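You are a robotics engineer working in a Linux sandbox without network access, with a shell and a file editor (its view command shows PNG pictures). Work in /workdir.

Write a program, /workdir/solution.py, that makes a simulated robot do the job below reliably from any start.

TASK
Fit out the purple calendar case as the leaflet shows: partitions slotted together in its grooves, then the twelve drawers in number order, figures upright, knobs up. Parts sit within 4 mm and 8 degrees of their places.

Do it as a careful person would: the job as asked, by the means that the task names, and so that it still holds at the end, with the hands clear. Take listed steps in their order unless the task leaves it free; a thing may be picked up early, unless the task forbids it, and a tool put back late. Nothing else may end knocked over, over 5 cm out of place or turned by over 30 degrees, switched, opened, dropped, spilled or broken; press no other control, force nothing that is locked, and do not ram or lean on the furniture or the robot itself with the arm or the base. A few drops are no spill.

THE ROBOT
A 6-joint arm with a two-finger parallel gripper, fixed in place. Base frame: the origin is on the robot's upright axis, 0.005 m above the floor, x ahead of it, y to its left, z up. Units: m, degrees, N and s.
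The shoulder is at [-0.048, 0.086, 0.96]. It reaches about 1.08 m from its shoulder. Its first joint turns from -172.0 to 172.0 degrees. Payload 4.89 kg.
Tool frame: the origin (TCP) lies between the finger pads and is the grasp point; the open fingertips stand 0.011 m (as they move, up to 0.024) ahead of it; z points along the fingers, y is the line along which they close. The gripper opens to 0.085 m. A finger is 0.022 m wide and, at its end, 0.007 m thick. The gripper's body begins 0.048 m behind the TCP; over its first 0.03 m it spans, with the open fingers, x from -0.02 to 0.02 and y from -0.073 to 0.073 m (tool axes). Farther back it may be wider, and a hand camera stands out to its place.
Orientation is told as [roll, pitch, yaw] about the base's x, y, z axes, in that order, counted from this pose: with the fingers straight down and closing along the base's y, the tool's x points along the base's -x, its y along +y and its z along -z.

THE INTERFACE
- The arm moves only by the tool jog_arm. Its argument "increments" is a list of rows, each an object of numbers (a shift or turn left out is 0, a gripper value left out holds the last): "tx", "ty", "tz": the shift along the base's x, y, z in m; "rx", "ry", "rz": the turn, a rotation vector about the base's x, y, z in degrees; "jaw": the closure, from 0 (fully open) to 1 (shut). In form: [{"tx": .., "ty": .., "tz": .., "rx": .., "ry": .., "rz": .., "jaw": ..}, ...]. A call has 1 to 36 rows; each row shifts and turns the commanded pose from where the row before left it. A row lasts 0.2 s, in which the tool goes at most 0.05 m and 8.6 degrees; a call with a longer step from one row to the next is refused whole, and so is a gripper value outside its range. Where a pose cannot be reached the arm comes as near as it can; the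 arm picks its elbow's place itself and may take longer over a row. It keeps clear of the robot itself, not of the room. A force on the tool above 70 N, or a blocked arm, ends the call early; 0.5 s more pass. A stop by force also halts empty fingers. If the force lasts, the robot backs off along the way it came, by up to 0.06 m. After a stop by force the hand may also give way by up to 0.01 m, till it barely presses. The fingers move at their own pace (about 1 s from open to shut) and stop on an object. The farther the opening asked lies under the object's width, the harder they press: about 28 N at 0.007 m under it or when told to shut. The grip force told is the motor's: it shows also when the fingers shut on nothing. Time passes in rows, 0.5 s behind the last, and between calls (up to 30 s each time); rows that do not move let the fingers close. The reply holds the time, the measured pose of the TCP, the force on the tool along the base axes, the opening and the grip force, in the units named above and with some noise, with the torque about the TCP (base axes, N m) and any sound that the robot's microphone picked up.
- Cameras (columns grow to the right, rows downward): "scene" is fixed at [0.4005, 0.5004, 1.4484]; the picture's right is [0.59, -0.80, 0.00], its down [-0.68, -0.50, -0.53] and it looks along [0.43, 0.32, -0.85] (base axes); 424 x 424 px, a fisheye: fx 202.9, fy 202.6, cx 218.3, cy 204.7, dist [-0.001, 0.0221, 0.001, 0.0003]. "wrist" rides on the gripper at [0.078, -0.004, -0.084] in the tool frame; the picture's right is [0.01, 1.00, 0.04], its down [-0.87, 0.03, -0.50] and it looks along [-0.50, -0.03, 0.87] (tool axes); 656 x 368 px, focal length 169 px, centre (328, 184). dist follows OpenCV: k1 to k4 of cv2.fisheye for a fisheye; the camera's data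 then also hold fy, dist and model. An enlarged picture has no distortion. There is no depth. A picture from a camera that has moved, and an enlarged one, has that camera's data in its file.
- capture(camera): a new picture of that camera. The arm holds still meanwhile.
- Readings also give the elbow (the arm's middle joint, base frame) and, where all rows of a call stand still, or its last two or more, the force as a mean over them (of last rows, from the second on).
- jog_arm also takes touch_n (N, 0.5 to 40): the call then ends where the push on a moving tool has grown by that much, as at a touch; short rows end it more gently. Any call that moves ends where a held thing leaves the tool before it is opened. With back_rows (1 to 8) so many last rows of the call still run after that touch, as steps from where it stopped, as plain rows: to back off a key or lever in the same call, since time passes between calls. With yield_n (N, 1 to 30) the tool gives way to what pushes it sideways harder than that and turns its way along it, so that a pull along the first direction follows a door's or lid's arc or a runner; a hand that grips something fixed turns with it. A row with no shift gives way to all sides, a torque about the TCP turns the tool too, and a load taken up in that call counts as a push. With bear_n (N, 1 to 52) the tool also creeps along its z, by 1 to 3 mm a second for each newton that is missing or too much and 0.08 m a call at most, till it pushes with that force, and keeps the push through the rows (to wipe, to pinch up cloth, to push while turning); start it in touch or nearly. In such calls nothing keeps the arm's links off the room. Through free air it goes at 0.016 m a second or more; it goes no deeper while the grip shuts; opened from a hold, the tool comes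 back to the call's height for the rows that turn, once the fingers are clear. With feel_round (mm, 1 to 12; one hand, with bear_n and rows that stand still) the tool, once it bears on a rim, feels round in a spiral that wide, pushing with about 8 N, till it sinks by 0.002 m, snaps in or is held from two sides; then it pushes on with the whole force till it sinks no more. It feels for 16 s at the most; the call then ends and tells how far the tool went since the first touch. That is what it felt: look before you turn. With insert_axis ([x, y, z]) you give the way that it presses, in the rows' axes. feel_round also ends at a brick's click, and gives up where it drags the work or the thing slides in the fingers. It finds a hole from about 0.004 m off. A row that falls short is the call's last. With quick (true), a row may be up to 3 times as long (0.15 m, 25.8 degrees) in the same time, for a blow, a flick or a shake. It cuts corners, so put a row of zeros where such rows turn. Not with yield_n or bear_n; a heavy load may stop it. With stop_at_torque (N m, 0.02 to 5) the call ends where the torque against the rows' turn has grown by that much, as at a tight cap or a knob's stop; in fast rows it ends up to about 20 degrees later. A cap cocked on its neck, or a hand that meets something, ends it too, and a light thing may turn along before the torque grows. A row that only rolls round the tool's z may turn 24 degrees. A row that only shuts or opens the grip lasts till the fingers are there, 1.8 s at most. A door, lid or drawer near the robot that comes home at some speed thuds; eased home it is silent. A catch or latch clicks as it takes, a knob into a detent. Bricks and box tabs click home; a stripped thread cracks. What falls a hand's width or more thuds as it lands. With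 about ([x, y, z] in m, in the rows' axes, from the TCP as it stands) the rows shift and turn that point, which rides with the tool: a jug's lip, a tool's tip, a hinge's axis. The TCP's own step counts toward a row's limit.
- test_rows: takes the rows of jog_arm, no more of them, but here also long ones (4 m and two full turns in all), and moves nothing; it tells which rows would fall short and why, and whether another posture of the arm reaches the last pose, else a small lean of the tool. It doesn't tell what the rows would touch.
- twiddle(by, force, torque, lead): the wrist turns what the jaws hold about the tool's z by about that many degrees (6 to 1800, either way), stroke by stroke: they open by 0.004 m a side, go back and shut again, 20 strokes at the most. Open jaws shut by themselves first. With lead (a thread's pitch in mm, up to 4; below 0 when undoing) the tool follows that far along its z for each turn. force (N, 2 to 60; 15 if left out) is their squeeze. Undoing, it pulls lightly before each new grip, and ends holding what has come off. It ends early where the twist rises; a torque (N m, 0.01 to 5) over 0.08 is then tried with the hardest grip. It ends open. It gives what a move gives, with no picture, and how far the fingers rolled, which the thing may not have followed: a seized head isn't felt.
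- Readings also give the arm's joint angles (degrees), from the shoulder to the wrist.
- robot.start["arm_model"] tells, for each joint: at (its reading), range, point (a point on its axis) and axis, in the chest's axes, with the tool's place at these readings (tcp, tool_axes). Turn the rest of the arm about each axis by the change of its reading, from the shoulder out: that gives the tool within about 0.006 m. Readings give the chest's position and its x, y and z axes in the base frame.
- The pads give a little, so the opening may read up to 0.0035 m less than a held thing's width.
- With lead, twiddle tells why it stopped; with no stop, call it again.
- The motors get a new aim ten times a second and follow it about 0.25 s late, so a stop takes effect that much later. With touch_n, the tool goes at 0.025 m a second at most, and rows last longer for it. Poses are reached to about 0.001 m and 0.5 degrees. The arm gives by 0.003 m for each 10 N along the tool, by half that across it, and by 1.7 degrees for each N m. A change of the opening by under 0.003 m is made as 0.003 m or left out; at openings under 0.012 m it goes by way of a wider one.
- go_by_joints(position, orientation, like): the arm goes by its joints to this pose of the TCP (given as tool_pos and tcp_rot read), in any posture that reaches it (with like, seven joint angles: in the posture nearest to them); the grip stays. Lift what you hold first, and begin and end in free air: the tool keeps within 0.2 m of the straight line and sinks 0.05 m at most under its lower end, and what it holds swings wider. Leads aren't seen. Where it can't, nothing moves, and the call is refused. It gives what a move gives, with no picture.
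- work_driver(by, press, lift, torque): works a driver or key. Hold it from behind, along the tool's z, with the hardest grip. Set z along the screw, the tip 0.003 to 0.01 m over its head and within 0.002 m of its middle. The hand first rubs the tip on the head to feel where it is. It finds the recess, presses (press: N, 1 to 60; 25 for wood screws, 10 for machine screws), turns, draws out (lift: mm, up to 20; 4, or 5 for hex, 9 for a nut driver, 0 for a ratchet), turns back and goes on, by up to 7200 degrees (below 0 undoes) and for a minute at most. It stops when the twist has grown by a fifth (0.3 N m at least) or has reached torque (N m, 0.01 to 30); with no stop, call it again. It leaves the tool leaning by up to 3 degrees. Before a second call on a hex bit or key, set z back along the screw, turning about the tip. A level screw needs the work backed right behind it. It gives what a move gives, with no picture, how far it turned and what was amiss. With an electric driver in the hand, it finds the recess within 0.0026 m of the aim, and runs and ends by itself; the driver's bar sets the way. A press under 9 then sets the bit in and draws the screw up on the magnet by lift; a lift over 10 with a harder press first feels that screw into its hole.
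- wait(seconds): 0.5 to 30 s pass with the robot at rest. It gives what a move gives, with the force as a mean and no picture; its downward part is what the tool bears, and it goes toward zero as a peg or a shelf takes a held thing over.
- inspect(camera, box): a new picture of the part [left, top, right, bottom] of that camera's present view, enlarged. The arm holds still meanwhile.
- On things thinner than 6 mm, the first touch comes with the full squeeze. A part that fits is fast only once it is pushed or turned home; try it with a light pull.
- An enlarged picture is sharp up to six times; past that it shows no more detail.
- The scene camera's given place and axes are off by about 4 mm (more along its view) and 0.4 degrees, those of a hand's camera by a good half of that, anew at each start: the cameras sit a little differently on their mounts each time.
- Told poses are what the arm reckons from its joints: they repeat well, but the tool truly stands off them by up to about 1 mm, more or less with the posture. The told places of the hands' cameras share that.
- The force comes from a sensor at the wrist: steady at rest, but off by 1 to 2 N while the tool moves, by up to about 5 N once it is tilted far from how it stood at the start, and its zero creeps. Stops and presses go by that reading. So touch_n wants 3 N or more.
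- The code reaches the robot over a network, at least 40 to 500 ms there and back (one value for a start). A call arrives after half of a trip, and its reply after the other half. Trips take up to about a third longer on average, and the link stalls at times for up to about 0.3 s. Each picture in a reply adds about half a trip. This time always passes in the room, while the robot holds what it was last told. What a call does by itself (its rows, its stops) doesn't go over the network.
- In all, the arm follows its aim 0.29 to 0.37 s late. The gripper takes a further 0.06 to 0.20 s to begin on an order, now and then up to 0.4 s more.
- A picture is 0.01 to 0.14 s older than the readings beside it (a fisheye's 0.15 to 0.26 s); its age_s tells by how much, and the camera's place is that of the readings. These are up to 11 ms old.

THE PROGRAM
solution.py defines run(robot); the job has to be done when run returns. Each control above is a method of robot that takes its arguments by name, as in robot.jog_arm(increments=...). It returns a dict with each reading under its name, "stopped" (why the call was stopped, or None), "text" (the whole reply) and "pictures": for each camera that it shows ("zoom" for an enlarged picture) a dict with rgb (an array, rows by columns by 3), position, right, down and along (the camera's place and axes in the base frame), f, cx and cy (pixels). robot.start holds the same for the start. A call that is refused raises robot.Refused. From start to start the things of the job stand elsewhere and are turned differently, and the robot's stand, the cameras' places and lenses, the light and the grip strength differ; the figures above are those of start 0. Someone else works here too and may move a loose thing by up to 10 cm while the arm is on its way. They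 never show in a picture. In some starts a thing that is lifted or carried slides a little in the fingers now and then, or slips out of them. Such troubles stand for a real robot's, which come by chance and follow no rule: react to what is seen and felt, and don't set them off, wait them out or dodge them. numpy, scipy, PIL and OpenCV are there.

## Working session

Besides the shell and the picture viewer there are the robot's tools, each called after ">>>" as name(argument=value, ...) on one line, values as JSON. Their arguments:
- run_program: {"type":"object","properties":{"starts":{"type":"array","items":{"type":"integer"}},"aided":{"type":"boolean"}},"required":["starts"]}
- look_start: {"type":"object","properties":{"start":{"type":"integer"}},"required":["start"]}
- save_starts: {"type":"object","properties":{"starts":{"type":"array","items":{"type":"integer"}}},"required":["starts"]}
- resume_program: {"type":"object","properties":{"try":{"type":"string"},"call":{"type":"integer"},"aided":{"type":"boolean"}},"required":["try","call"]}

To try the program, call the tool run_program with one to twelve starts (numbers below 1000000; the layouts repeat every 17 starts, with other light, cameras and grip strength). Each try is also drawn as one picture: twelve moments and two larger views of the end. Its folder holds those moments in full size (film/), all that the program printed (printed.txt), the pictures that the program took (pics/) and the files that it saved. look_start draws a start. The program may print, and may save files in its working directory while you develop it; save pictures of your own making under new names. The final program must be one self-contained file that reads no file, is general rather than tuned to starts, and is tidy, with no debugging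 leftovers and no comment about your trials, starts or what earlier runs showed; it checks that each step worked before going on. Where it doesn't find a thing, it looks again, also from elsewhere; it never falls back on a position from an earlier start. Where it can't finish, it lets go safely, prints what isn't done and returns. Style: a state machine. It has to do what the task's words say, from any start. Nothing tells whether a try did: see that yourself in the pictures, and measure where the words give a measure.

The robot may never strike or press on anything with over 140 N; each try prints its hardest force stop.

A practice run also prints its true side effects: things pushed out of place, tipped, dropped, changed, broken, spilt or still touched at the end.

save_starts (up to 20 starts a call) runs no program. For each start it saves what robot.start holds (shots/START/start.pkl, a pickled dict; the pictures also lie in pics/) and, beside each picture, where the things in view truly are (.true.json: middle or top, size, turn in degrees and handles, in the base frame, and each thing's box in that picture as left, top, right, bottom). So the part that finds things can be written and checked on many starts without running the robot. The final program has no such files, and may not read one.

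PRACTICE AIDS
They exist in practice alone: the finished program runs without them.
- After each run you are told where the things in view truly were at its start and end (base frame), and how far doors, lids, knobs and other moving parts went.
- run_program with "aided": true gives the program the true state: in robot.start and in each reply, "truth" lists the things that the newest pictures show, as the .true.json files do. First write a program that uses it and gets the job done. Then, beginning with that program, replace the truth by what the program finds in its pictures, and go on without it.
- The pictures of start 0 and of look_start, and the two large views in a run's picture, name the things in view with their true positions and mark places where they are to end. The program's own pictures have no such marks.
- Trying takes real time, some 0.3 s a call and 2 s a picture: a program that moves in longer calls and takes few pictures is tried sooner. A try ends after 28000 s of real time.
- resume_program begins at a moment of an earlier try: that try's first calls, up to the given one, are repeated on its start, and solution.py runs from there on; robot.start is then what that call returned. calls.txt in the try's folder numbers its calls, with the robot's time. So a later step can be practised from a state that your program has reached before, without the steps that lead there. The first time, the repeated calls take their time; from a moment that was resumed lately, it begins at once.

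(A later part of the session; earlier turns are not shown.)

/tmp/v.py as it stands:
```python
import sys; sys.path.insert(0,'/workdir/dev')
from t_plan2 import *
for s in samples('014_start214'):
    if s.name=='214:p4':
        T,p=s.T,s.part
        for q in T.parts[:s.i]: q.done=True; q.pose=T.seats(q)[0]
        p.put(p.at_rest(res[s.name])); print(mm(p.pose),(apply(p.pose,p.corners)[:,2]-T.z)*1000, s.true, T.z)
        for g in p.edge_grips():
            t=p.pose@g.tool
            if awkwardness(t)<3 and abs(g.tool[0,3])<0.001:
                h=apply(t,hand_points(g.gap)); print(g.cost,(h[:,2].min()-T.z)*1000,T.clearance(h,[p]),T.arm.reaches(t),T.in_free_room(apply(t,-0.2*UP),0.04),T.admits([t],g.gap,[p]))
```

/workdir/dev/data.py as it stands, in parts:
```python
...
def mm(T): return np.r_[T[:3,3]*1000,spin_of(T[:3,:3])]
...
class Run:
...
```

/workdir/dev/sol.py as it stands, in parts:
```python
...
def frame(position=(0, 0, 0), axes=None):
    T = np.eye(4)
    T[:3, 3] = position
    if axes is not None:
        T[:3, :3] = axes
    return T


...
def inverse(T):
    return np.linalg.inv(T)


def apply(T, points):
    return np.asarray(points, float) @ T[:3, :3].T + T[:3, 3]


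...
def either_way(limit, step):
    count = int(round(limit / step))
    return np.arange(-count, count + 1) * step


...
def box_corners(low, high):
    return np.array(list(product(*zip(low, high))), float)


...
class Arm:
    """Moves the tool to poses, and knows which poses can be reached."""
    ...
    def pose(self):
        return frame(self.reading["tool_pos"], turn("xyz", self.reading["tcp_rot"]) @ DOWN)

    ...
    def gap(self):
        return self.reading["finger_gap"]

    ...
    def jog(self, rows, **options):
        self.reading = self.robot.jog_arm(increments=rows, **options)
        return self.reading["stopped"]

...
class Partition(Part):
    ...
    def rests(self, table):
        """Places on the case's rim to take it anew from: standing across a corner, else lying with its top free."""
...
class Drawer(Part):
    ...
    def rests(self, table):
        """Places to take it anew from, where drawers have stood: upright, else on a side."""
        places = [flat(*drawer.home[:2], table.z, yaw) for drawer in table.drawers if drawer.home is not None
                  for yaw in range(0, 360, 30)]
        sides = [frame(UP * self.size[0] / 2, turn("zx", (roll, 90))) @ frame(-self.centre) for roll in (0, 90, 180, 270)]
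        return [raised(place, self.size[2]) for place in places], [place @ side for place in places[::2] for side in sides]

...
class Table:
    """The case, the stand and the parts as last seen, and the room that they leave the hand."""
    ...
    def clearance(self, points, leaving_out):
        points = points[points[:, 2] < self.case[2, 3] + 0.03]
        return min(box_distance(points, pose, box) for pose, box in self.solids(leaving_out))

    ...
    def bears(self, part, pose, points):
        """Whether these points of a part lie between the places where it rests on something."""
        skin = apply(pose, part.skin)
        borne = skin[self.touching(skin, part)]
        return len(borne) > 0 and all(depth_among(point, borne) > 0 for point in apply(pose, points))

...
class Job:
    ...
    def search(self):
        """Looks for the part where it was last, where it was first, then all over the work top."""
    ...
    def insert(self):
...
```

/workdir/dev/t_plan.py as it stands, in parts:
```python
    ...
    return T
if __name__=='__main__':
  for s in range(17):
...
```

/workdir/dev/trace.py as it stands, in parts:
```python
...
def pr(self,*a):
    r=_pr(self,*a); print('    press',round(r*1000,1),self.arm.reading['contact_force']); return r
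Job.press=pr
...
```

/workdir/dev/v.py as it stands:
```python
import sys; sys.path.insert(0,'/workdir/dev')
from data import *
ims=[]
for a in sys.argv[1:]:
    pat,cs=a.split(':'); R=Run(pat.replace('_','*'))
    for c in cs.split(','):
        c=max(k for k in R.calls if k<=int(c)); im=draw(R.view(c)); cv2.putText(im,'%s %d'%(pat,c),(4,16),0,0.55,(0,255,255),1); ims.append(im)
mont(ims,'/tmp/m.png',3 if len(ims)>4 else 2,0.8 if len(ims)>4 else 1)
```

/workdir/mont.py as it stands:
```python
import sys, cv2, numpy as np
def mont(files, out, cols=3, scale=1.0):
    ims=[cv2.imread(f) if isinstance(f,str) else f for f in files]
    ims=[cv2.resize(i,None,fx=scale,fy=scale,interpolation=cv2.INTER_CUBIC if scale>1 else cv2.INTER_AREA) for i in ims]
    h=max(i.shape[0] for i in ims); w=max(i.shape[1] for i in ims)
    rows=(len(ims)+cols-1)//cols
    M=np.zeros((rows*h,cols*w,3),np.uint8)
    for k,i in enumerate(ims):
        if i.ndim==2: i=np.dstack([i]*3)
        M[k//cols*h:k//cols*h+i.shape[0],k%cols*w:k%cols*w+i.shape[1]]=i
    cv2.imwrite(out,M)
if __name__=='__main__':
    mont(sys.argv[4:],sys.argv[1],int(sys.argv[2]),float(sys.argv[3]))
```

>>> run_program(starts=[210,213,214,216,225,229], aided=true)

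```text
start 210: the program ran to its end; ended at 2100 s after 914 calls; force stops 0; side effects: none; picture: runs/018_start210/film.png
truly, at the start (base frame, m): purple calendar case middle [0.604, 0.265, 0.77], turned -69.0 degrees; long partition middle [0.447, 0.551, 0.774], turned -104.0 degrees; long partition middle [0.495, 0.539, 0.774], turned -104.0 degrees; short partition middle [0.542, 0.528, 0.774], turned 76.0 degrees; short partition middle [0.589, 0.517, 0.774], turned 76.0 degrees; short partition middle [0.636, 0.505, 0.774], turned 76.0 degrees; day one drawer middle [0.501, -0.041, 0.775], turned -170.0 degrees; day two drawer middle [0.869, -0.013, 0.775], turned -35.0 degrees; day three drawer middle [0.524, -0.153, 0.775], turned 170.0 degrees; day four drawer middle [0.644, -0.038, 0.775], turned 9.0 degrees; day five drawer middle [0.779, 0.372, 0.775], turned 177.0 degrees; day six drawer middle [0.774, -0.103, 0.775], turned 31.0 degrees; day seven drawer middle [0.489, 0.1, 0.775], turned 108.0 degrees; day eight drawer middle [0.663, -0.2, 0.775], turned -131.0 degrees; day nine drawer middle [0.789, 0.08, 0.775], turned 75.0 degrees; day ten drawer middle [0.473, 0.225, 0.775], turned 27.0 degrees
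truly, at the end (base frame, m): purple calendar case middle [0.604, 0.265, 0.77], turned -69.0 degrees; long partition middle [0.63, 0.275, 0.772], turned 111.0 degrees; long partition middle [0.578, 0.255, 0.772], turned 111.0 degrees; short partition middle [0.623, 0.214, 0.772], turned -159.0 degrees; short partition middle [0.604, 0.265, 0.772], turned 21.0 degrees; short partition middle [0.584, 0.317, 0.772], turned 21.0 degrees; day one drawer middle [0.501, -0.041, 0.775], turned -170.0 degrees; day two drawer middle [0.869, -0.013, 0.775], turned -35.0 degrees; day three drawer middle [0.524, -0.153, 0.775], turned 170.0 degrees; day four drawer middle [0.644, -0.038, 0.775], turned 9.0 degrees; day five drawer middle [0.779, 0.372, 0.775], turned 177.0 degrees; day six drawer middle [0.774, -0.103, 0.775], turned 31.0 degrees; day seven drawer middle [0.489, 0.1, 0.775], turned 108.0 degrees; day eight drawer middle [0.663, -0.2, 0.775], turned -131.0 degrees; day nine drawer middle [0.789, 0.08, 0.775], turned 75.0 degrees; day ten drawer middle [0.473, 0.225, 0.775], turned 27.0 degrees

start 213: the program ran to its end; ended at 2142 s after 766 calls; force stops 0; side effects: none; picture: runs/018_start213/film.png
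truly, at the start (base frame, m): purple calendar case middle [0.697, 0.069, 0.753], turned -112.0 degrees; long partition middle [0.696, 0.409, 0.757], turned -123.0 degrees; long partition middle [0.732, 0.387, 0.757], turned -123.0 degrees; short partition middle [0.771, 0.37, 0.757], turned 57.0 degrees; short partition middle [0.807, 0.347, 0.757], turned 57.0 degrees; short partition middle [0.842, 0.324, 0.757], turned 57.0 degrees; day one drawer middle [0.819, 0.028, 0.758], turned 21.0 degrees; day two drawer middle [0.535, -0.341, 0.758], turned -13.0 degrees; day three drawer middle [0.499, -0.172, 0.758], turned -50.0 degrees; day four drawer middle [0.53, -0.037, 0.758], turned -161.0 degrees; day five drawer middle [0.738, -0.142, 0.758], turned -151.0 degrees; day six drawer middle [0.705, -0.208, 0.758], turned 135.0 degrees; day seven drawer middle [0.59, -0.218, 0.758], turned -141.0 degrees; day eight drawer middle [0.657, -0.384, 0.758], turned 137.0 degrees; day nine drawer middle [0.563, 0.068, 0.758], turned 71.0 degrees; day ten drawer middle [0.756, -0.386, 0.758], turned 176.0 degrees
truly, at the end (base frame, m): purple calendar case middle [0.697, 0.068, 0.753], turned -112.0 degrees; long partition middle [0.72, 0.059, 0.755], turned -112.0 degrees; long partition middle [0.675, 0.077, 0.755], turned -112.0 degrees; short partition middle [0.769, 0.371, 0.757], turned 57.0 degrees; short partition middle [0.804, 0.348, 0.757], turned 57.0 degrees; short partition middle [0.86, 0.294, 0.742], turned 57.0 degrees; day one drawer middle [0.819, 0.028, 0.758], turned 21.0 degrees; day three drawer middle [0.499, -0.172, 0.758], turned -50.0 degrees; day four drawer middle [0.53, -0.037, 0.758], turned -161.0 degrees; day five drawer middle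 [0.738, -0.142, 0.758], turned -151.0 degrees; day six drawer middle [0.705, -0.208, 0.758], turned 135.0 degrees; day seven drawer middle [0.59, -0.218, 0.758], turned -141.0 degrees; day nine drawer middle [0.563, 0.068, 0.758], turned 71.0 degrees; day eleven drawer middle [0.848, -0.178, 0.758], turned -136.0 degrees; day twelve drawer middle [0.659, -0.084, 0.758], turned -178.0 degrees; slotted partition stand middle [0.769, 0.371, 0.74], turned -123.0 degrees

start 214: the program ran to its end; ended at 993 s after 451 calls; force stops 0; side effects: none; picture: runs/018_start214/film.png
truly, at the start (base frame, m): purple calendar case middle [0.693, 0.275, 0.772], turned 118.0 degrees; long partition middle [0.574, 0.601, 0.776], turned -110.0 degrees; long partition middle [0.616, 0.587, 0.776], turned -110.0 degrees; short partition middle [0.657, 0.572, 0.776], turned 70.0 degrees; short partition middle [0.698, 0.558, 0.776], turned 70.0 degrees; short partition middle [0.739, 0.543, 0.776], turned 70.0 degrees; day one drawer middle [0.749, 0.104, 0.777], turned -158.0 degrees; day two drawer middle [0.773, -0.074, 0.777], turned 77.0 degrees; day three drawer middle [0.991, -0.044, 0.777], turned 58.0 degrees; day four drawer middle [0.876, 0.284, 0.777], turned -118.0 degrees; day five drawer middle [0.914, 0.07, 0.777], turned 25.0 degrees; day six drawer middle [0.844, 0.182, 0.777], turned 92.0 degrees; day seven drawer middle [0.849, -0.012, 0.777], turned 91.0 degrees; day eight drawer middle [0.687, 0.02, 0.777], turned 69.0 degrees; day nine drawer middle [0.671, -0.086, 0.777], turned 179.0 degrees; day ten drawer middle [0.76, -0.152, 0.777], turned 47.0 degrees
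truly, at the end (base frame, m): purple calendar case middle [0.691, 0.28, 0.772], turned 119.0 degrees; long partition middle [0.669, 0.268, 0.774], turned 119.0 degrees; long partition middle [0.712, 0.292, 0.774], turned 119.0 degrees; short partition middle [0.667, 0.323, 0.774], turned -151.0 degrees; short partition middle [0.691, 0.28, 0.774], turned 29.0 degrees; short partition middle [0.715, 0.237, 0.774], turned 29.0 degrees; day one drawer middle [0.749, 0.104, 0.777], turned -158.0 degrees; day two drawer middle [0.773, -0.074, 0.777], turned 77.0 degrees; day three drawer middle [0.991, -0.044, 0.777], turned 58.0 degrees; day four drawer middle [0.876, 0.284, 0.777], turned -118.0 degrees; day five drawer middle [0.914, 0.07, 0.777], turned 25.0 degrees; day six drawer middle [0.844, 0.182, 0.777], turned 92.0 degrees; day seven drawer middle [0.849, -0.012, 0.777], turned 91.0 degrees; day eight drawer middle [0.687, 0.02, 0.777], turned 69.0 degrees; day nine drawer middle [0.671, -0.086, 0.777], turned 179.0 degrees; day ten drawer middle [0.76, -0.152, 0.777], turned 47.0 degrees

start 216: the program ran to its end; ended at 954 s after 385 calls; force stops 0; side effects: none; picture: runs/018_start216/film.png
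truly, at the start (base frame, m): purple calendar case middle [0.696, 0.103, 0.767], turned -104.0 degrees; long partition middle [0.623, 0.355, 0.771], turned -67.0 degrees; long partition middle [0.665, 0.373, 0.771], turned -67.0 degrees; short partition middle [0.708, 0.391, 0.771], turned -68.0 degrees; short partition middle [0.75, 0.409, 0.771], turned 113.0 degrees; short partition middle [0.792, 0.427, 0.771], turned 113.0 degrees; day one drawer middle [0.513, -0.106, 0.772], turned 93.0 degrees; day two drawer middle [0.554, -0.015, 0.772], turned 125.0 degrees; day three drawer middle [0.819, -0.201, 0.772], turned -16.0 degrees; day four drawer middle [0.675, -0.252, 0.772], turned 10.0 degrees; day five drawer middle [0.981, -0.213, 0.772], turned -120.0 degrees; day six drawer middle [0.575, -0.238, 0.772], turned -49.0 degrees; day seven drawer middle [0.556, 0.12, 0.772], turned -51.0 degrees; day eight drawer middle [0.517, -0.282, 0.772], turned -33.0 degrees; day nine drawer middle [0.671, -0.375, 0.772], turned 77.0 degrees; day ten drawer middle [0.715, -0.13, 0.772], turned 109.0 degrees
truly, at the end (base frame, m): purple calendar case middle [0.696, 0.103, 0.767], turned -104.0 degrees; long partition middle [0.721, 0.097, 0.769], turned 76.0 degrees; long partition middle [0.671, 0.109, 0.769], turned 76.0 degrees; short partition middle [0.684, 0.052, 0.769], turned -14.0 degrees; short partition middle [0.696, 0.103, 0.769], turned 166.0 degrees; short partition middle [0.708, 0.154, 0.769], turned 166.0 degrees; day one drawer middle [0.513, -0.106, 0.772], turned 93.0 degrees; day two drawer middle [0.554, -0.015, 0.772], turned 125.0 degrees; day three drawer middle [0.819, -0.201, 0.772], turned -16.0 degrees; day four drawer middle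 [0.675, -0.252, 0.772], turned 10.0 degrees; day five drawer middle [0.981, -0.213, 0.772], turned -120.0 degrees; day six drawer middle [0.575, -0.238, 0.772], turned -49.0 degrees; day seven drawer middle [0.556, 0.12, 0.772], turned -51.0 degrees; day eight drawer middle [0.517, -0.282, 0.772], turned -33.0 degrees; day nine drawer middle [0.671, -0.375, 0.772], turned 77.0 degrees; day ten drawer middle [0.715, -0.13, 0.772], turned 109.0 degrees

start 225: the program ran to its end; ended at 3671 s after 1429 calls; force stops 0; side effects: none; picture: runs/018_start225/film.png
truly, at the start (base frame, m): purple calendar case middle [0.749, 0.146, 0.769], turned -174.0 degrees; long partition middle [0.54, 0.367, 0.773], turned -93.0 degrees; long partition middle [0.583, 0.365, 0.773], turned -93.0 degrees; short partition middle [0.626, 0.364, 0.773], turned 87.0 degrees; short partition middle [0.669, 0.362, 0.773], turned 87.0 degrees; short partition middle [0.712, 0.36, 0.773], turned 87.0 degrees; day one drawer middle [0.818, -0.164, 0.774], turned -2.0 degrees; day two drawer middle [0.587, 0.034, 0.774], turned 160.0 degrees; day three drawer middle [0.577, -0.185, 0.774], turned 112.0 degrees; day four drawer middle [0.495, -0.366, 0.774], turned 62.0 degrees; day five drawer middle [0.648, -0.19, 0.774], turned -101.0 degrees; day six drawer middle [0.783, 0.0, 0.774], turned -107.0 degrees; day seven drawer middle [0.485, -0.228, 0.774], turned -153.0 degrees; day eight drawer middle [0.496, 0.072, 0.774], turned 171.0 degrees; day nine drawer middle [0.658, 0.002, 0.774], turned 113.0 degrees; day ten drawer middle [0.652, -0.083, 0.774], turned 155.0 degrees
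truly, at the end (base frame, m): purple calendar case middle [0.775, 0.148, 0.769], turned -174.0 degrees; long partition middle [0.777, 0.124, 0.771], turned -175.0 degrees; long partition middle [0.773, 0.172, 0.771], turned -174.0 degrees; short partition middle [0.775, 0.148, 0.793], turned -85.0 degrees; short partition middle [0.775, 0.148, 0.771], turned -84.0 degrees; short partition middle [0.824, 0.153, 0.771], turned -84.0 degrees; day one drawer middle [0.818, -0.164, 0.774], turned -2.0 degrees; day two drawer middle [0.587, 0.034, 0.774], turned 160.0 degrees; day three drawer middle [0.577, -0.185, 0.774], turned 112.0 degrees; day four drawer middle [0.495, -0.366, 0.774], turned 62.0 degrees; day five drawer middle [0.648, -0.19, 0.774], turned -101.0 degrees; day six drawer middle [0.783, 0.0, 0.774], turned -107.0 degrees; day seven drawer middle [0.485, -0.228, 0.774], turned -153.0 degrees; day eight drawer middle [0.496, 0.072, 0.774], turned 171.0 degrees; day nine drawer middle [0.658, 0.002, 0.774], turned 113.0 degrees; day ten drawer middle [0.652, -0.083, 0.774], turned 155.0 degrees

start 229: the program ran to its end; ended at 1965 s after 748 calls; force stops 0; side effects: none; picture: runs/018_start229/film.png
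truly, at the start (base frame, m): purple calendar case middle [0.753, 0.232, 0.756], turned -171.0 degrees; long partition middle [0.624, 0.469, 0.76], turned -113.0 degrees; long partition middle [0.655, 0.432, 0.76], turned -113.0 degrees; short partition middle [0.704, 0.436, 0.76], turned 67.0 degrees; short partition middle [0.744, 0.419, 0.76], turned 67.0 degrees; short partition middle [0.784, 0.403, 0.76], turned 67.0 degrees; day one drawer middle [0.812, 0.058, 0.761], turned 52.0 degrees; day two drawer middle [0.534, -0.1, 0.761], turned 173.0 degrees; day three drawer middle [0.785, -0.138, 0.761], turned 53.0 degrees; day four drawer middle [0.833, -0.009, 0.761], turned 102.0 degrees; day five drawer middle [0.731, 0.029, 0.761], turned -93.0 degrees; day six drawer middle [0.734, -0.081, 0.761], turned -140.0 degrees; day seven drawer middle [0.62, -0.085, 0.761], turned 113.0 degrees; day eight drawer middle [0.606, 0.013, 0.761], turned -90.0 degrees; day nine drawer middle [0.521, 0.121, 0.761], turned 93.0 degrees; day ten drawer middle [0.659, -0.179, 0.761], turned 36.0 degrees
truly, at the end (base frame, m): purple calendar case middle [0.753, 0.231, 0.756], turned -171.0 degrees; long partition middle [0.757, 0.207, 0.758], turned -171.0 degrees; long partition middle [0.749, 0.256, 0.758], turned -171.0 degrees; short partition middle [0.704, 0.436, 0.76], turned 67.0 degrees; short partition middle [0.744, 0.419, 0.76], turned 67.0 degrees; short partition middle [0.906, 0.228, 0.735], turned -84.0 degrees; day one drawer middle [0.812, 0.058, 0.761], turned 52.0 degrees; day three drawer middle [0.785, -0.138, 0.761], turned 53.0 degrees; day four drawer middle [0.833, -0.009, 0.761], turned 102.0 degrees; day five drawer middle [0.731,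 0.029, 0.761], turned -93.0 degrees; day six drawer middle [0.734, -0.081, 0.761], turned -140.0 degrees; day seven drawer middle [0.62, -0.085, 0.761], turned 113.0 degrees; day eight drawer middle [0.606, 0.013, 0.761], turned -90.0 degrees; day nine drawer middle [0.521, 0.121, 0.761], turned 93.0 degrees; day twelve drawer middle [0.55, 0.214, 0.761], turned 24.0 degrees; calendar leaflet middle [1.031, 0.172, 0.867], turned -84.0 degrees
```

```bash
cd /workdir; cat > dev/story.py <<'EOF'
import re,sys,glob
# one short token per state
for d in sorted(glob.glob('/workdir/runs/'+sys.argv[1].replace('_','*'))):
    lo,hi=(map(int,sys.argv[2:4]) if len(sys.argv)>3 else (0,1e9)); out=[]; last=None; n=0; q=[]
    for l in open(d+'/printed.txt'):
        w=l.split()
        if not w: continue
        if w[0].islower() and len(w)>2 and w[1].isdigit() and not l.startswith(' '): n=int(w[2])
        if not lo<=n<=hi: continue
        if w[0]=='check': out.append('ck%d\n'%n)
        elif w[:2]==['!!','DROP']: out.append('DROP')
        elif w[0]=='note_part': q.append(w[1].strip('[(,]').lstrip('0') or '-')
        elif w[0]=='search':
            m=re.search(r'array\(\[(.*?)\]\), (\d+)',l); out.append('S%d(%s>%s)'%(n,' '.join(q) if len(q)<5 else '%dx %s'%(len(q),max(q)),m and m.group(2))); q=[]
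        elif w[0]=='approach' and len(w)>8 and w[3]!='CARRY': out.append('%s/%s/%s'%(w[4],w[7][4:].split('/')[0],w[8].split('>')[1]))
        elif w[0]=='slide': out.append('sl'+w[1])
        elif w[0] in('insert','set_down'):
            v=[float(x) for x in re.findall(r'-?\d+\.\d*',l)]
            if v and (abs(v[2])>2 or abs(v[1])>2): out.append('%s%.0f'%(w[0][:3],max(v[1:3],key=abs)))
        elif re.match(r'[A-Z_]+:$',w[0]) and w[1]!='dropped': out.append('!'+w[0][:4]+('slip' if 'left the tool' in l else '')+str(n))
        elif w[0]=='give_up': out.append('GIVEUP')
    print('==',d[-3:],' '.join(out))
EOF
python3 dev/story.py 018_
```

```text
== 210 DROP S67(.87>67) scoop/38/0 !TAKE75 S90(.98>106) body/24/90 S139(.38 .4 .71>90) scoop/57/0 set6 sl-0.2 ck175
 DROP S204(.86>64) scoop/22/0 !TAKE215 S230(.86>75) body/21/90 set-4 S261(.81>90) scoop/57/0 set5 sl0.2 ck302
 DROP S327(.94>90) body/0/90 S358(.92>90) body/0/90 S388(.94>90) body/0/90 S418(.95>90) body/0/90 S446(.93>90) body/0/90 set2 S475(.89>90) body/0/90 S506(.9>90) body/0/90 S537(.91>90) body/0/90 S565(.91>90) body/0/90 S596(.9>90) body/0/90 S625(.89>90) body/0/90 S656(.89>90) body/0/90 S685(.9>90) body/0/90 S713(.91>90) scoop/59/0 set3 sl1.4 ck749
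 ck780
 DROP S808(.97>68) body/25/90 S840(.95>90) body/0/90 set-2 S871(.97>90) scoop/45/0 set12 sl-1.2 ck913

== 213 DROP S64(.68>25) firm/22/0 sl-0.2 ck102
 DROP S127(.91>43) firm/44/0 set2 sl-0.2 ck166
 DROP S195(.89>118) tip/0/118 S216(.89>120) tip/0/120 S236(.89>120) tip/0/120 S256(.88>120) tip/0/120 S276(.89>120) tip/0/120 S296(.88>121) tip/0/121 S316(.89>121) tip/0/121 S336(.9>121) tip/0/121 S356(.89>120) tip/0/120 S376(.88>122) tip/0/122 S396(.89>121) tip/0/121 S417(.88>121) tip/0/121 S437(.89>122) tip/0/122 S457(.87>121) tip/0/121 S477(.89>121) tip/0/121 S497(.9>121) tip/0/121 S517(.89>121) tip/0/121 S537(.87>120) tip/0/120 S558(.89>120) tip/0/120 S578(.89>120) tip/0/120 S598(.9>119) tip/0/119 S618(.9>119) tip/0/119 S638(.9>119) tip/0/119 S658(.89>120) tip/0/120 S678(.88>120) tip/0/120 S698(.89>120) tip/0/120 S718(.89>120) tip/0/120 S738(.91>120) tip/0/120 S758(.9>120) tip/0/120 GIVEUP
== 214 DROP S65(.97>90) body/0/90 set3 S93(.8>90) scoop/57/0 set8 sl1.2 ck131
 DROP S160(.99>92) body/5/90 set4 S188(.82>90) scoop/57/0 set6 sl-0.6 ck228
 DROP S257(.91>0) ck285
 ck316
 DROP S348(1.0>92) body/7/90 set-4 S378(.97>90) body/0/90 set3 S411(.93>90) scoop/45/0 set7 sl-1.4 ck450

== 216 DROP S67(.94>90) body/0/90 S95(.69>90) scoop/57/0 set4 sl0.5 ck136
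 DROP S165(.9>97) body/7/90 S193(.87>90) scoop/57/0 set4 sl-0.6 ck234
 DROP S259(.91>47) scoop/28/0 sl1.8 ck297
 ck328
 DROP S354(.94>0) ck384

== 225 DROP S95(.42 .25 .28 .88>0) ck125
 DROP S151(1.03>90) body/0/90 set4 S182(.93>90) scoop/57/0 set7 sl-0.5 ck217
 DROP S242(.9>0) !CARRslip254 S268(.97>90) tip/0/90 S289(.89>90) tip/0/90 S310(.94>90) tip/0/90 S331(.96>90) body/0/90 set-27 !SET_slip341 S355(.98>90) body/20/90 S383(1.06>90) body/0/90 S414(1.03>90) body/0/90 S447(1.05>90) body/0/90 S476(1.04>90) body/0/90 S509(1.04>90) body/0/90 S539(1.03>90) body/0/90 S572(1.02>90) body/0/90 S603(1.07>90) body/0/90 S634(1.07>90) body/0/90 set40 !SET_slip647 S664(.98>90) scoop/45/0 sl1.8 ck703
 ck728
 DROP S754(1.05>90) body/0/90 S782(1.05>90) body/0/90 S810(1.05>90) body/0/90 S841(1.03>90) body/0/90 S869(1.04>90) body/0/90 S897(1.01>90) body/0/90 S926(1.04>90) body/0/90 S957(1.04>90) body/0/90 S987(1.02>90) body/0/90 S1017(1.04>90) body/0/90 S1045(1.02>90) body/0/90 S1074(1.02>90) body/0/90 S1102(1.03>90) body/0/90 S1133(1.05>90) body/0/90 S1161(1.04>90) body/0/90 set-2 S1190(1.03>90) body/0/90 S1218(1.02>90) body/0/90 S1249(1.03>90) body/0/90 set-2 S1280(1.04>90) body/0/90 S1309(1.05>90) body/0/90 S1337(1.02>90) body/0/90 S1368(1.01>90) body/0/90 S1397(1.02>90) body/0/90 S1428(1.05>90) GIVEUP
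== 229 DROP S87(.46 .38 .85>0) ck115
 DROP S144(1.02>90) body/0/90 set-3 S173(.88>90) scoop/45/0 set6 sl1.1 ck213
 DROP S238(1.02>89) body/9/90 set-4 S267(1.01>90) scoop/45/0 !TAKE278 S303(.52 .63>90) body/40/90 !TAKE313 S328(.65>82) body/159/90 !APPR328 S341(.8>94) body/20/90 !APPR341 S354(.72>73) tip/0/73 !APPR357 S370(.7>69) tip/0/69 S401(.46 .65>90) body/40/90 !TAKE409 S424(.93>90) tip/0/90 S535(10x .79>90) body/0/90 !TAKE543 S556(.93>90) body/0/90 !TAKE565 S578(.93>90) body/0/90 !TAKE586 S599(.94>90) body/0/90 !TAKE609 S622(.92>90) body/20/90 !TAKE628 S641(.92>90) body/20/90 !TAKE648 S661(.92>90) tip/0/90 S682(.92>90) tip/0/90 S703(.92>90) tip/0/90 S734(.46 .65>90) body/40/90 !TAKE745 GIVEUP
```

```bash
cd /workdir && cat > dev/snap.py <<'EOF'
import sys; sys.path.insert(0,'/workdir/dev')
from data import *
_T={}
def table(R,key):
    s=R.st['snaps'][key]
    if R.d not in _T: _T[R.d]=Table(Arm(types.SimpleNamespace(start=R.st['start'])),s['case'],R.u)
    T=_T[R.d]; T.case,T.z,T.stand,T.misses=s['case'],s['z'],s['stand'],list(s['misses'])
    for p,v in zip(T.parts,s['parts']): p.pose,p.done,p.home,p.near,p.tint=v
    return T,T.parts[s['i']],s
EOF
cat > /tmp/r1.py <<'EOF'
import sys; sys.path.insert(0,'/workdir/dev')
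from snap import *
for run,lo,hi in (('018_start210',327,600),('018_start225',754,1000),('018_start214',348,420)):
    R=Run(run); K=list(R.st['snaps'])
    for k in K:
        if k[1]=='approach' and lo<k[0]<hi:
            T,p,s=table(R,k); tg=s['plan'][1]; P=p.pose
            room = np.array(list(product(either_way(0.014, 0.002), (-0.005, 0.005), 0.004 + either_way(0.014, 0.002))))
            footing = box_corners((-0.015, 0, 0.005 - p.size[2]), (0.015, 0, 0.003 - p.size[2] / 2))
            up=p.rests(T)[0] if 0 else None
            c=inverse(T.case)@tg
            print(k[0],'rest',apply(c,p.centre)[:2]*1000,round(np.degrees(np.arctan2(c[1,2],c[0,2]))),'err',mm(inverse(tg)@P).round(1),'room %.1f'%(1000*T.clearance(apply(P,room),[p])),[int(T.bears(p,P@frame(sh),footing)) for sh in ((-0.008, 0, 0), (0.008, 0, 0), (0, 0, -0.008))])
EOF
python3 /tmp/r1.py
```

```text
358 rest [-52.57   0.26] 0 err [ -1.6   0.5   0.1   0.7   0.  180. ] room 10.6 [0, 0, 0]
388 rest [-52.88   0.49] 0 err [  1.5  -0.4   1.3  -0.4  -0.  180. ] room 11.0 [0, 0, 0]
418 rest [-52.51   0.51] 0 err [-0.9  0.3 -0.  -0.   0.1 -0. ] room 11.7 [0, 0, 0]
446 rest [-52.51   0.22] 0 err [  -1.9    0.4    0.5   -0.1   -0.  -180. ] room 10.3 [0, 0, 0]
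475 rest [-53.     0.26] -15 err [ 1.7 -0.2  1.7  0.  -0.4 -0. ] room -0.0 [1, 1, 1]
506 rest [-52.46   0.33] -15 err [ 1.6 -0.4  0.2  0.   0.1 -0. ] room 0.4 [0, 0, 0]
537 rest [-52.66   0.78] -15 err [ 0.8 -0.5  0.3  0.   0.1 -0. ] room 1.6 [0, 0, 0]
565 rest [-52.69   0.14] -15 err [ 0.7 -0.3  0.2  0.   0.1 -0. ] room 1.1 [0, 0, 0]
596 rest [-52.24   0.57] -15 err [ 0.7 -0.4  0.5  0.   0.  -0. ] room 1.5 [0, 0, 0]
782 rest [-0.2   0.08] 0 err [   1.3   -1.1    0.4    0.5   -0.  -180. ] room 7.7 [0, 0, 0]
810 rest [-0.24 -0.03] 0 err [-0.1  0.7  1.1  0.   0.4  0. ] room 8.8 [0, 0, 0]
841 rest [ 0.02 -0.05] 0 err [-0.1  0.9  1.5  0.   0.1 -0. ] room 8.9 [0, 0, 0]
869 rest [-0.23 -0.04] 0 err [  0.5   1.    1.2   0.5  -0.  180. ] room 8.5 [0, 0, 0]
897 rest [-0.21  0.06] 0 err [  -1.5   -1.2    1.6    0.6   -0.  -180. ] room 7.4 [0, 0, 0]
926 rest [-0.39 -0.01] 0 err [ 0.7  1.1  1.   0.  -0.1 -0. ] room 8.2 [0, 0, 0]
957 rest [-0.39  0.2 ] 0 err [ 1.3  1.   1.   0.  -0.1  0. ] room 7.4 [0, 0, 0]
987 rest [-0.31  0.14] 0 err [  1.4   0.8   0.8  -0.2  -0.  180. ] room 7.4 [0, 0, 0]
378 rest [24.17 -0.57] 0 err [   0.1   -0.1    0.9    2.3    0.  -180. ] room 8.4 [1, 1, 1]
411 rest [24.04 -0.73] 0 err [-0.4 -0.2 -0.1 -0.   0.4  0. ] room 8.2 [1, 1, 1]
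```

```bash
cd /workdir && cat > dev/calls.py <<'EOF'
import sys,re; sys.path.insert(0,'/workdir/dev')
from data import *
def val(t,k): return np.array(eval(re.search(k+r': (\[.*?\]|[\d.]+)',t).group(1)))
if __name__=='__main__':
  R=Run(sys.argv[1].replace('_','*')); C=R.st['calls']
  for c in range(int(sys.argv[2]),int(sys.argv[3])+1):
    if c in C: t=C[c][2]; print(c,len(C[c][1]['increments']),[k for k in C[c][1] if k!='increments'],val(t,'tool_pos')*1000,val(t,'tcp_rot').round(),val(t,'contact_force'),val(t,'finger_gap'),'STOP'*('stopped' in t))
EOF
python3 dev/calls.py 018_213 196 225; grep -E "^search" runs/018_start213/printed.txt | sed -n 3,6p | cut -c1-150; python3 dev/v.py 018_213:187,191,195 018_229:261,265,284,287,289,550
```

```text
196 8 [] [866.3 295.8 840.6] [ 0.  0. -0.] [ 0.1 -1.   0.2] 0.0 
197 1 [] [866.3 295.8 840.7] [ 0.  0. -0.] [ 0.1 -1.   0.3] 0.0 
199 5 [] [866.2 296.1 795.5] [ 0.  0. -0.] [ 0.6 -0.9  1.1] 0.0 
200 8 ['touch_n'] [866.6 296.1 772.6] [ 0.  0. -0.] [ 0.5 -0.8  3.3] 0.0 
201 8 ['touch_n'] [867.1 296.  772.5] [ 0.  0. -0.] [ 1.4 -1.   1.5] 0.0 STOP
202 30 ['bear_n'] [877.1 258.  754.8] [-0.  0. -0.] [ 1.2 -1.1  1.7] 0.0 
203 7 [] [877.5 258.4 794.4] [ 0.  0. -0.] [ 0.6  0.1 -0.3] 0.0 
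204 16 [] [ 734.6   70.6 1040.4] [-0.  6.  0.] [ 0.5  0.1 -0.2] 0.0 
207 12 [] [895.3 278.3 936.2] [-7. -2. -1.] [1.2 0.  1. ] 0.0 
209 17 [] [873.4 225.  932.7] [  3. -19.  70.] [ 0.2 -1.1  0.3] 0.0 
211 17 [] [903.5 241.9 941.5] [5. 1. 1.] [ 0.3 -0.7  0.3] 0.0 
213 17 [] [875.9 291.5 931.6] [ -4. -19. -70.] [ 1.5 -0.7  0.5] 0.0 
215 15 [] [830.5 259.4 930.2] [ -0. -23.   0.] [ 0.1 -0.1  0.6] 0.0 
217 8 [] [864.2 297.5 839.7] [0. 0. 0.] [ 0.1 -0.7  0.5] 0.0 
218 1 [] [864.2 297.4 839.8] [0. 0. 0.] [ 0.2 -0.8  0.7] 0.0 
220 5 [] [864.8 297.2 794.5] [0. 0. 0.] [ 0.5 -0.5  0.6] 0.0 
221 8 ['touch_n'] [865.  297.3 773.9] [0. 0. 0.] [ 1.7 -0.6  1.6] 0.0 STOP
222 30 ['bear_n'] [875.4 259.2 755.6] [0. 0. 0.] [ 0.6 -0.3  0.7] 0.0 
223 7 [] [875.6 259.1 795.3] [0. 0. 0.] [ 0.5 -0.2  0.5] 0.0 
224 16 [] [ 734.    70.7 1041.4] [-0.  6.  0.] [ 0.1 -0.7  0.2] 0.0 
search 182 195 ('!!', (array([865.46, 296.33, 741.65]), 118), [([0.865, 0.296, 0.742], 57.0, 119, [0.731, 0.753])])
search 203 216 ('!!', (array([863.59, 297.7 , 742.49]), 120), [([0.863, 0.297, 0.742], 57.0, 121, [0.731, 0.754])])
search 223 236 ('!!', (array([863.28, 297.51, 742.48]), 120), [([0.863, 0.297, 0.742], 57.0, 121, [0.731, 0.754])])
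search 243 256 ('!!', (array([863.05, 297.53, 742.51]), 120), [([0.863, 0.297, 0.742], 57.0, 121, [0.731, 0.754])])
```

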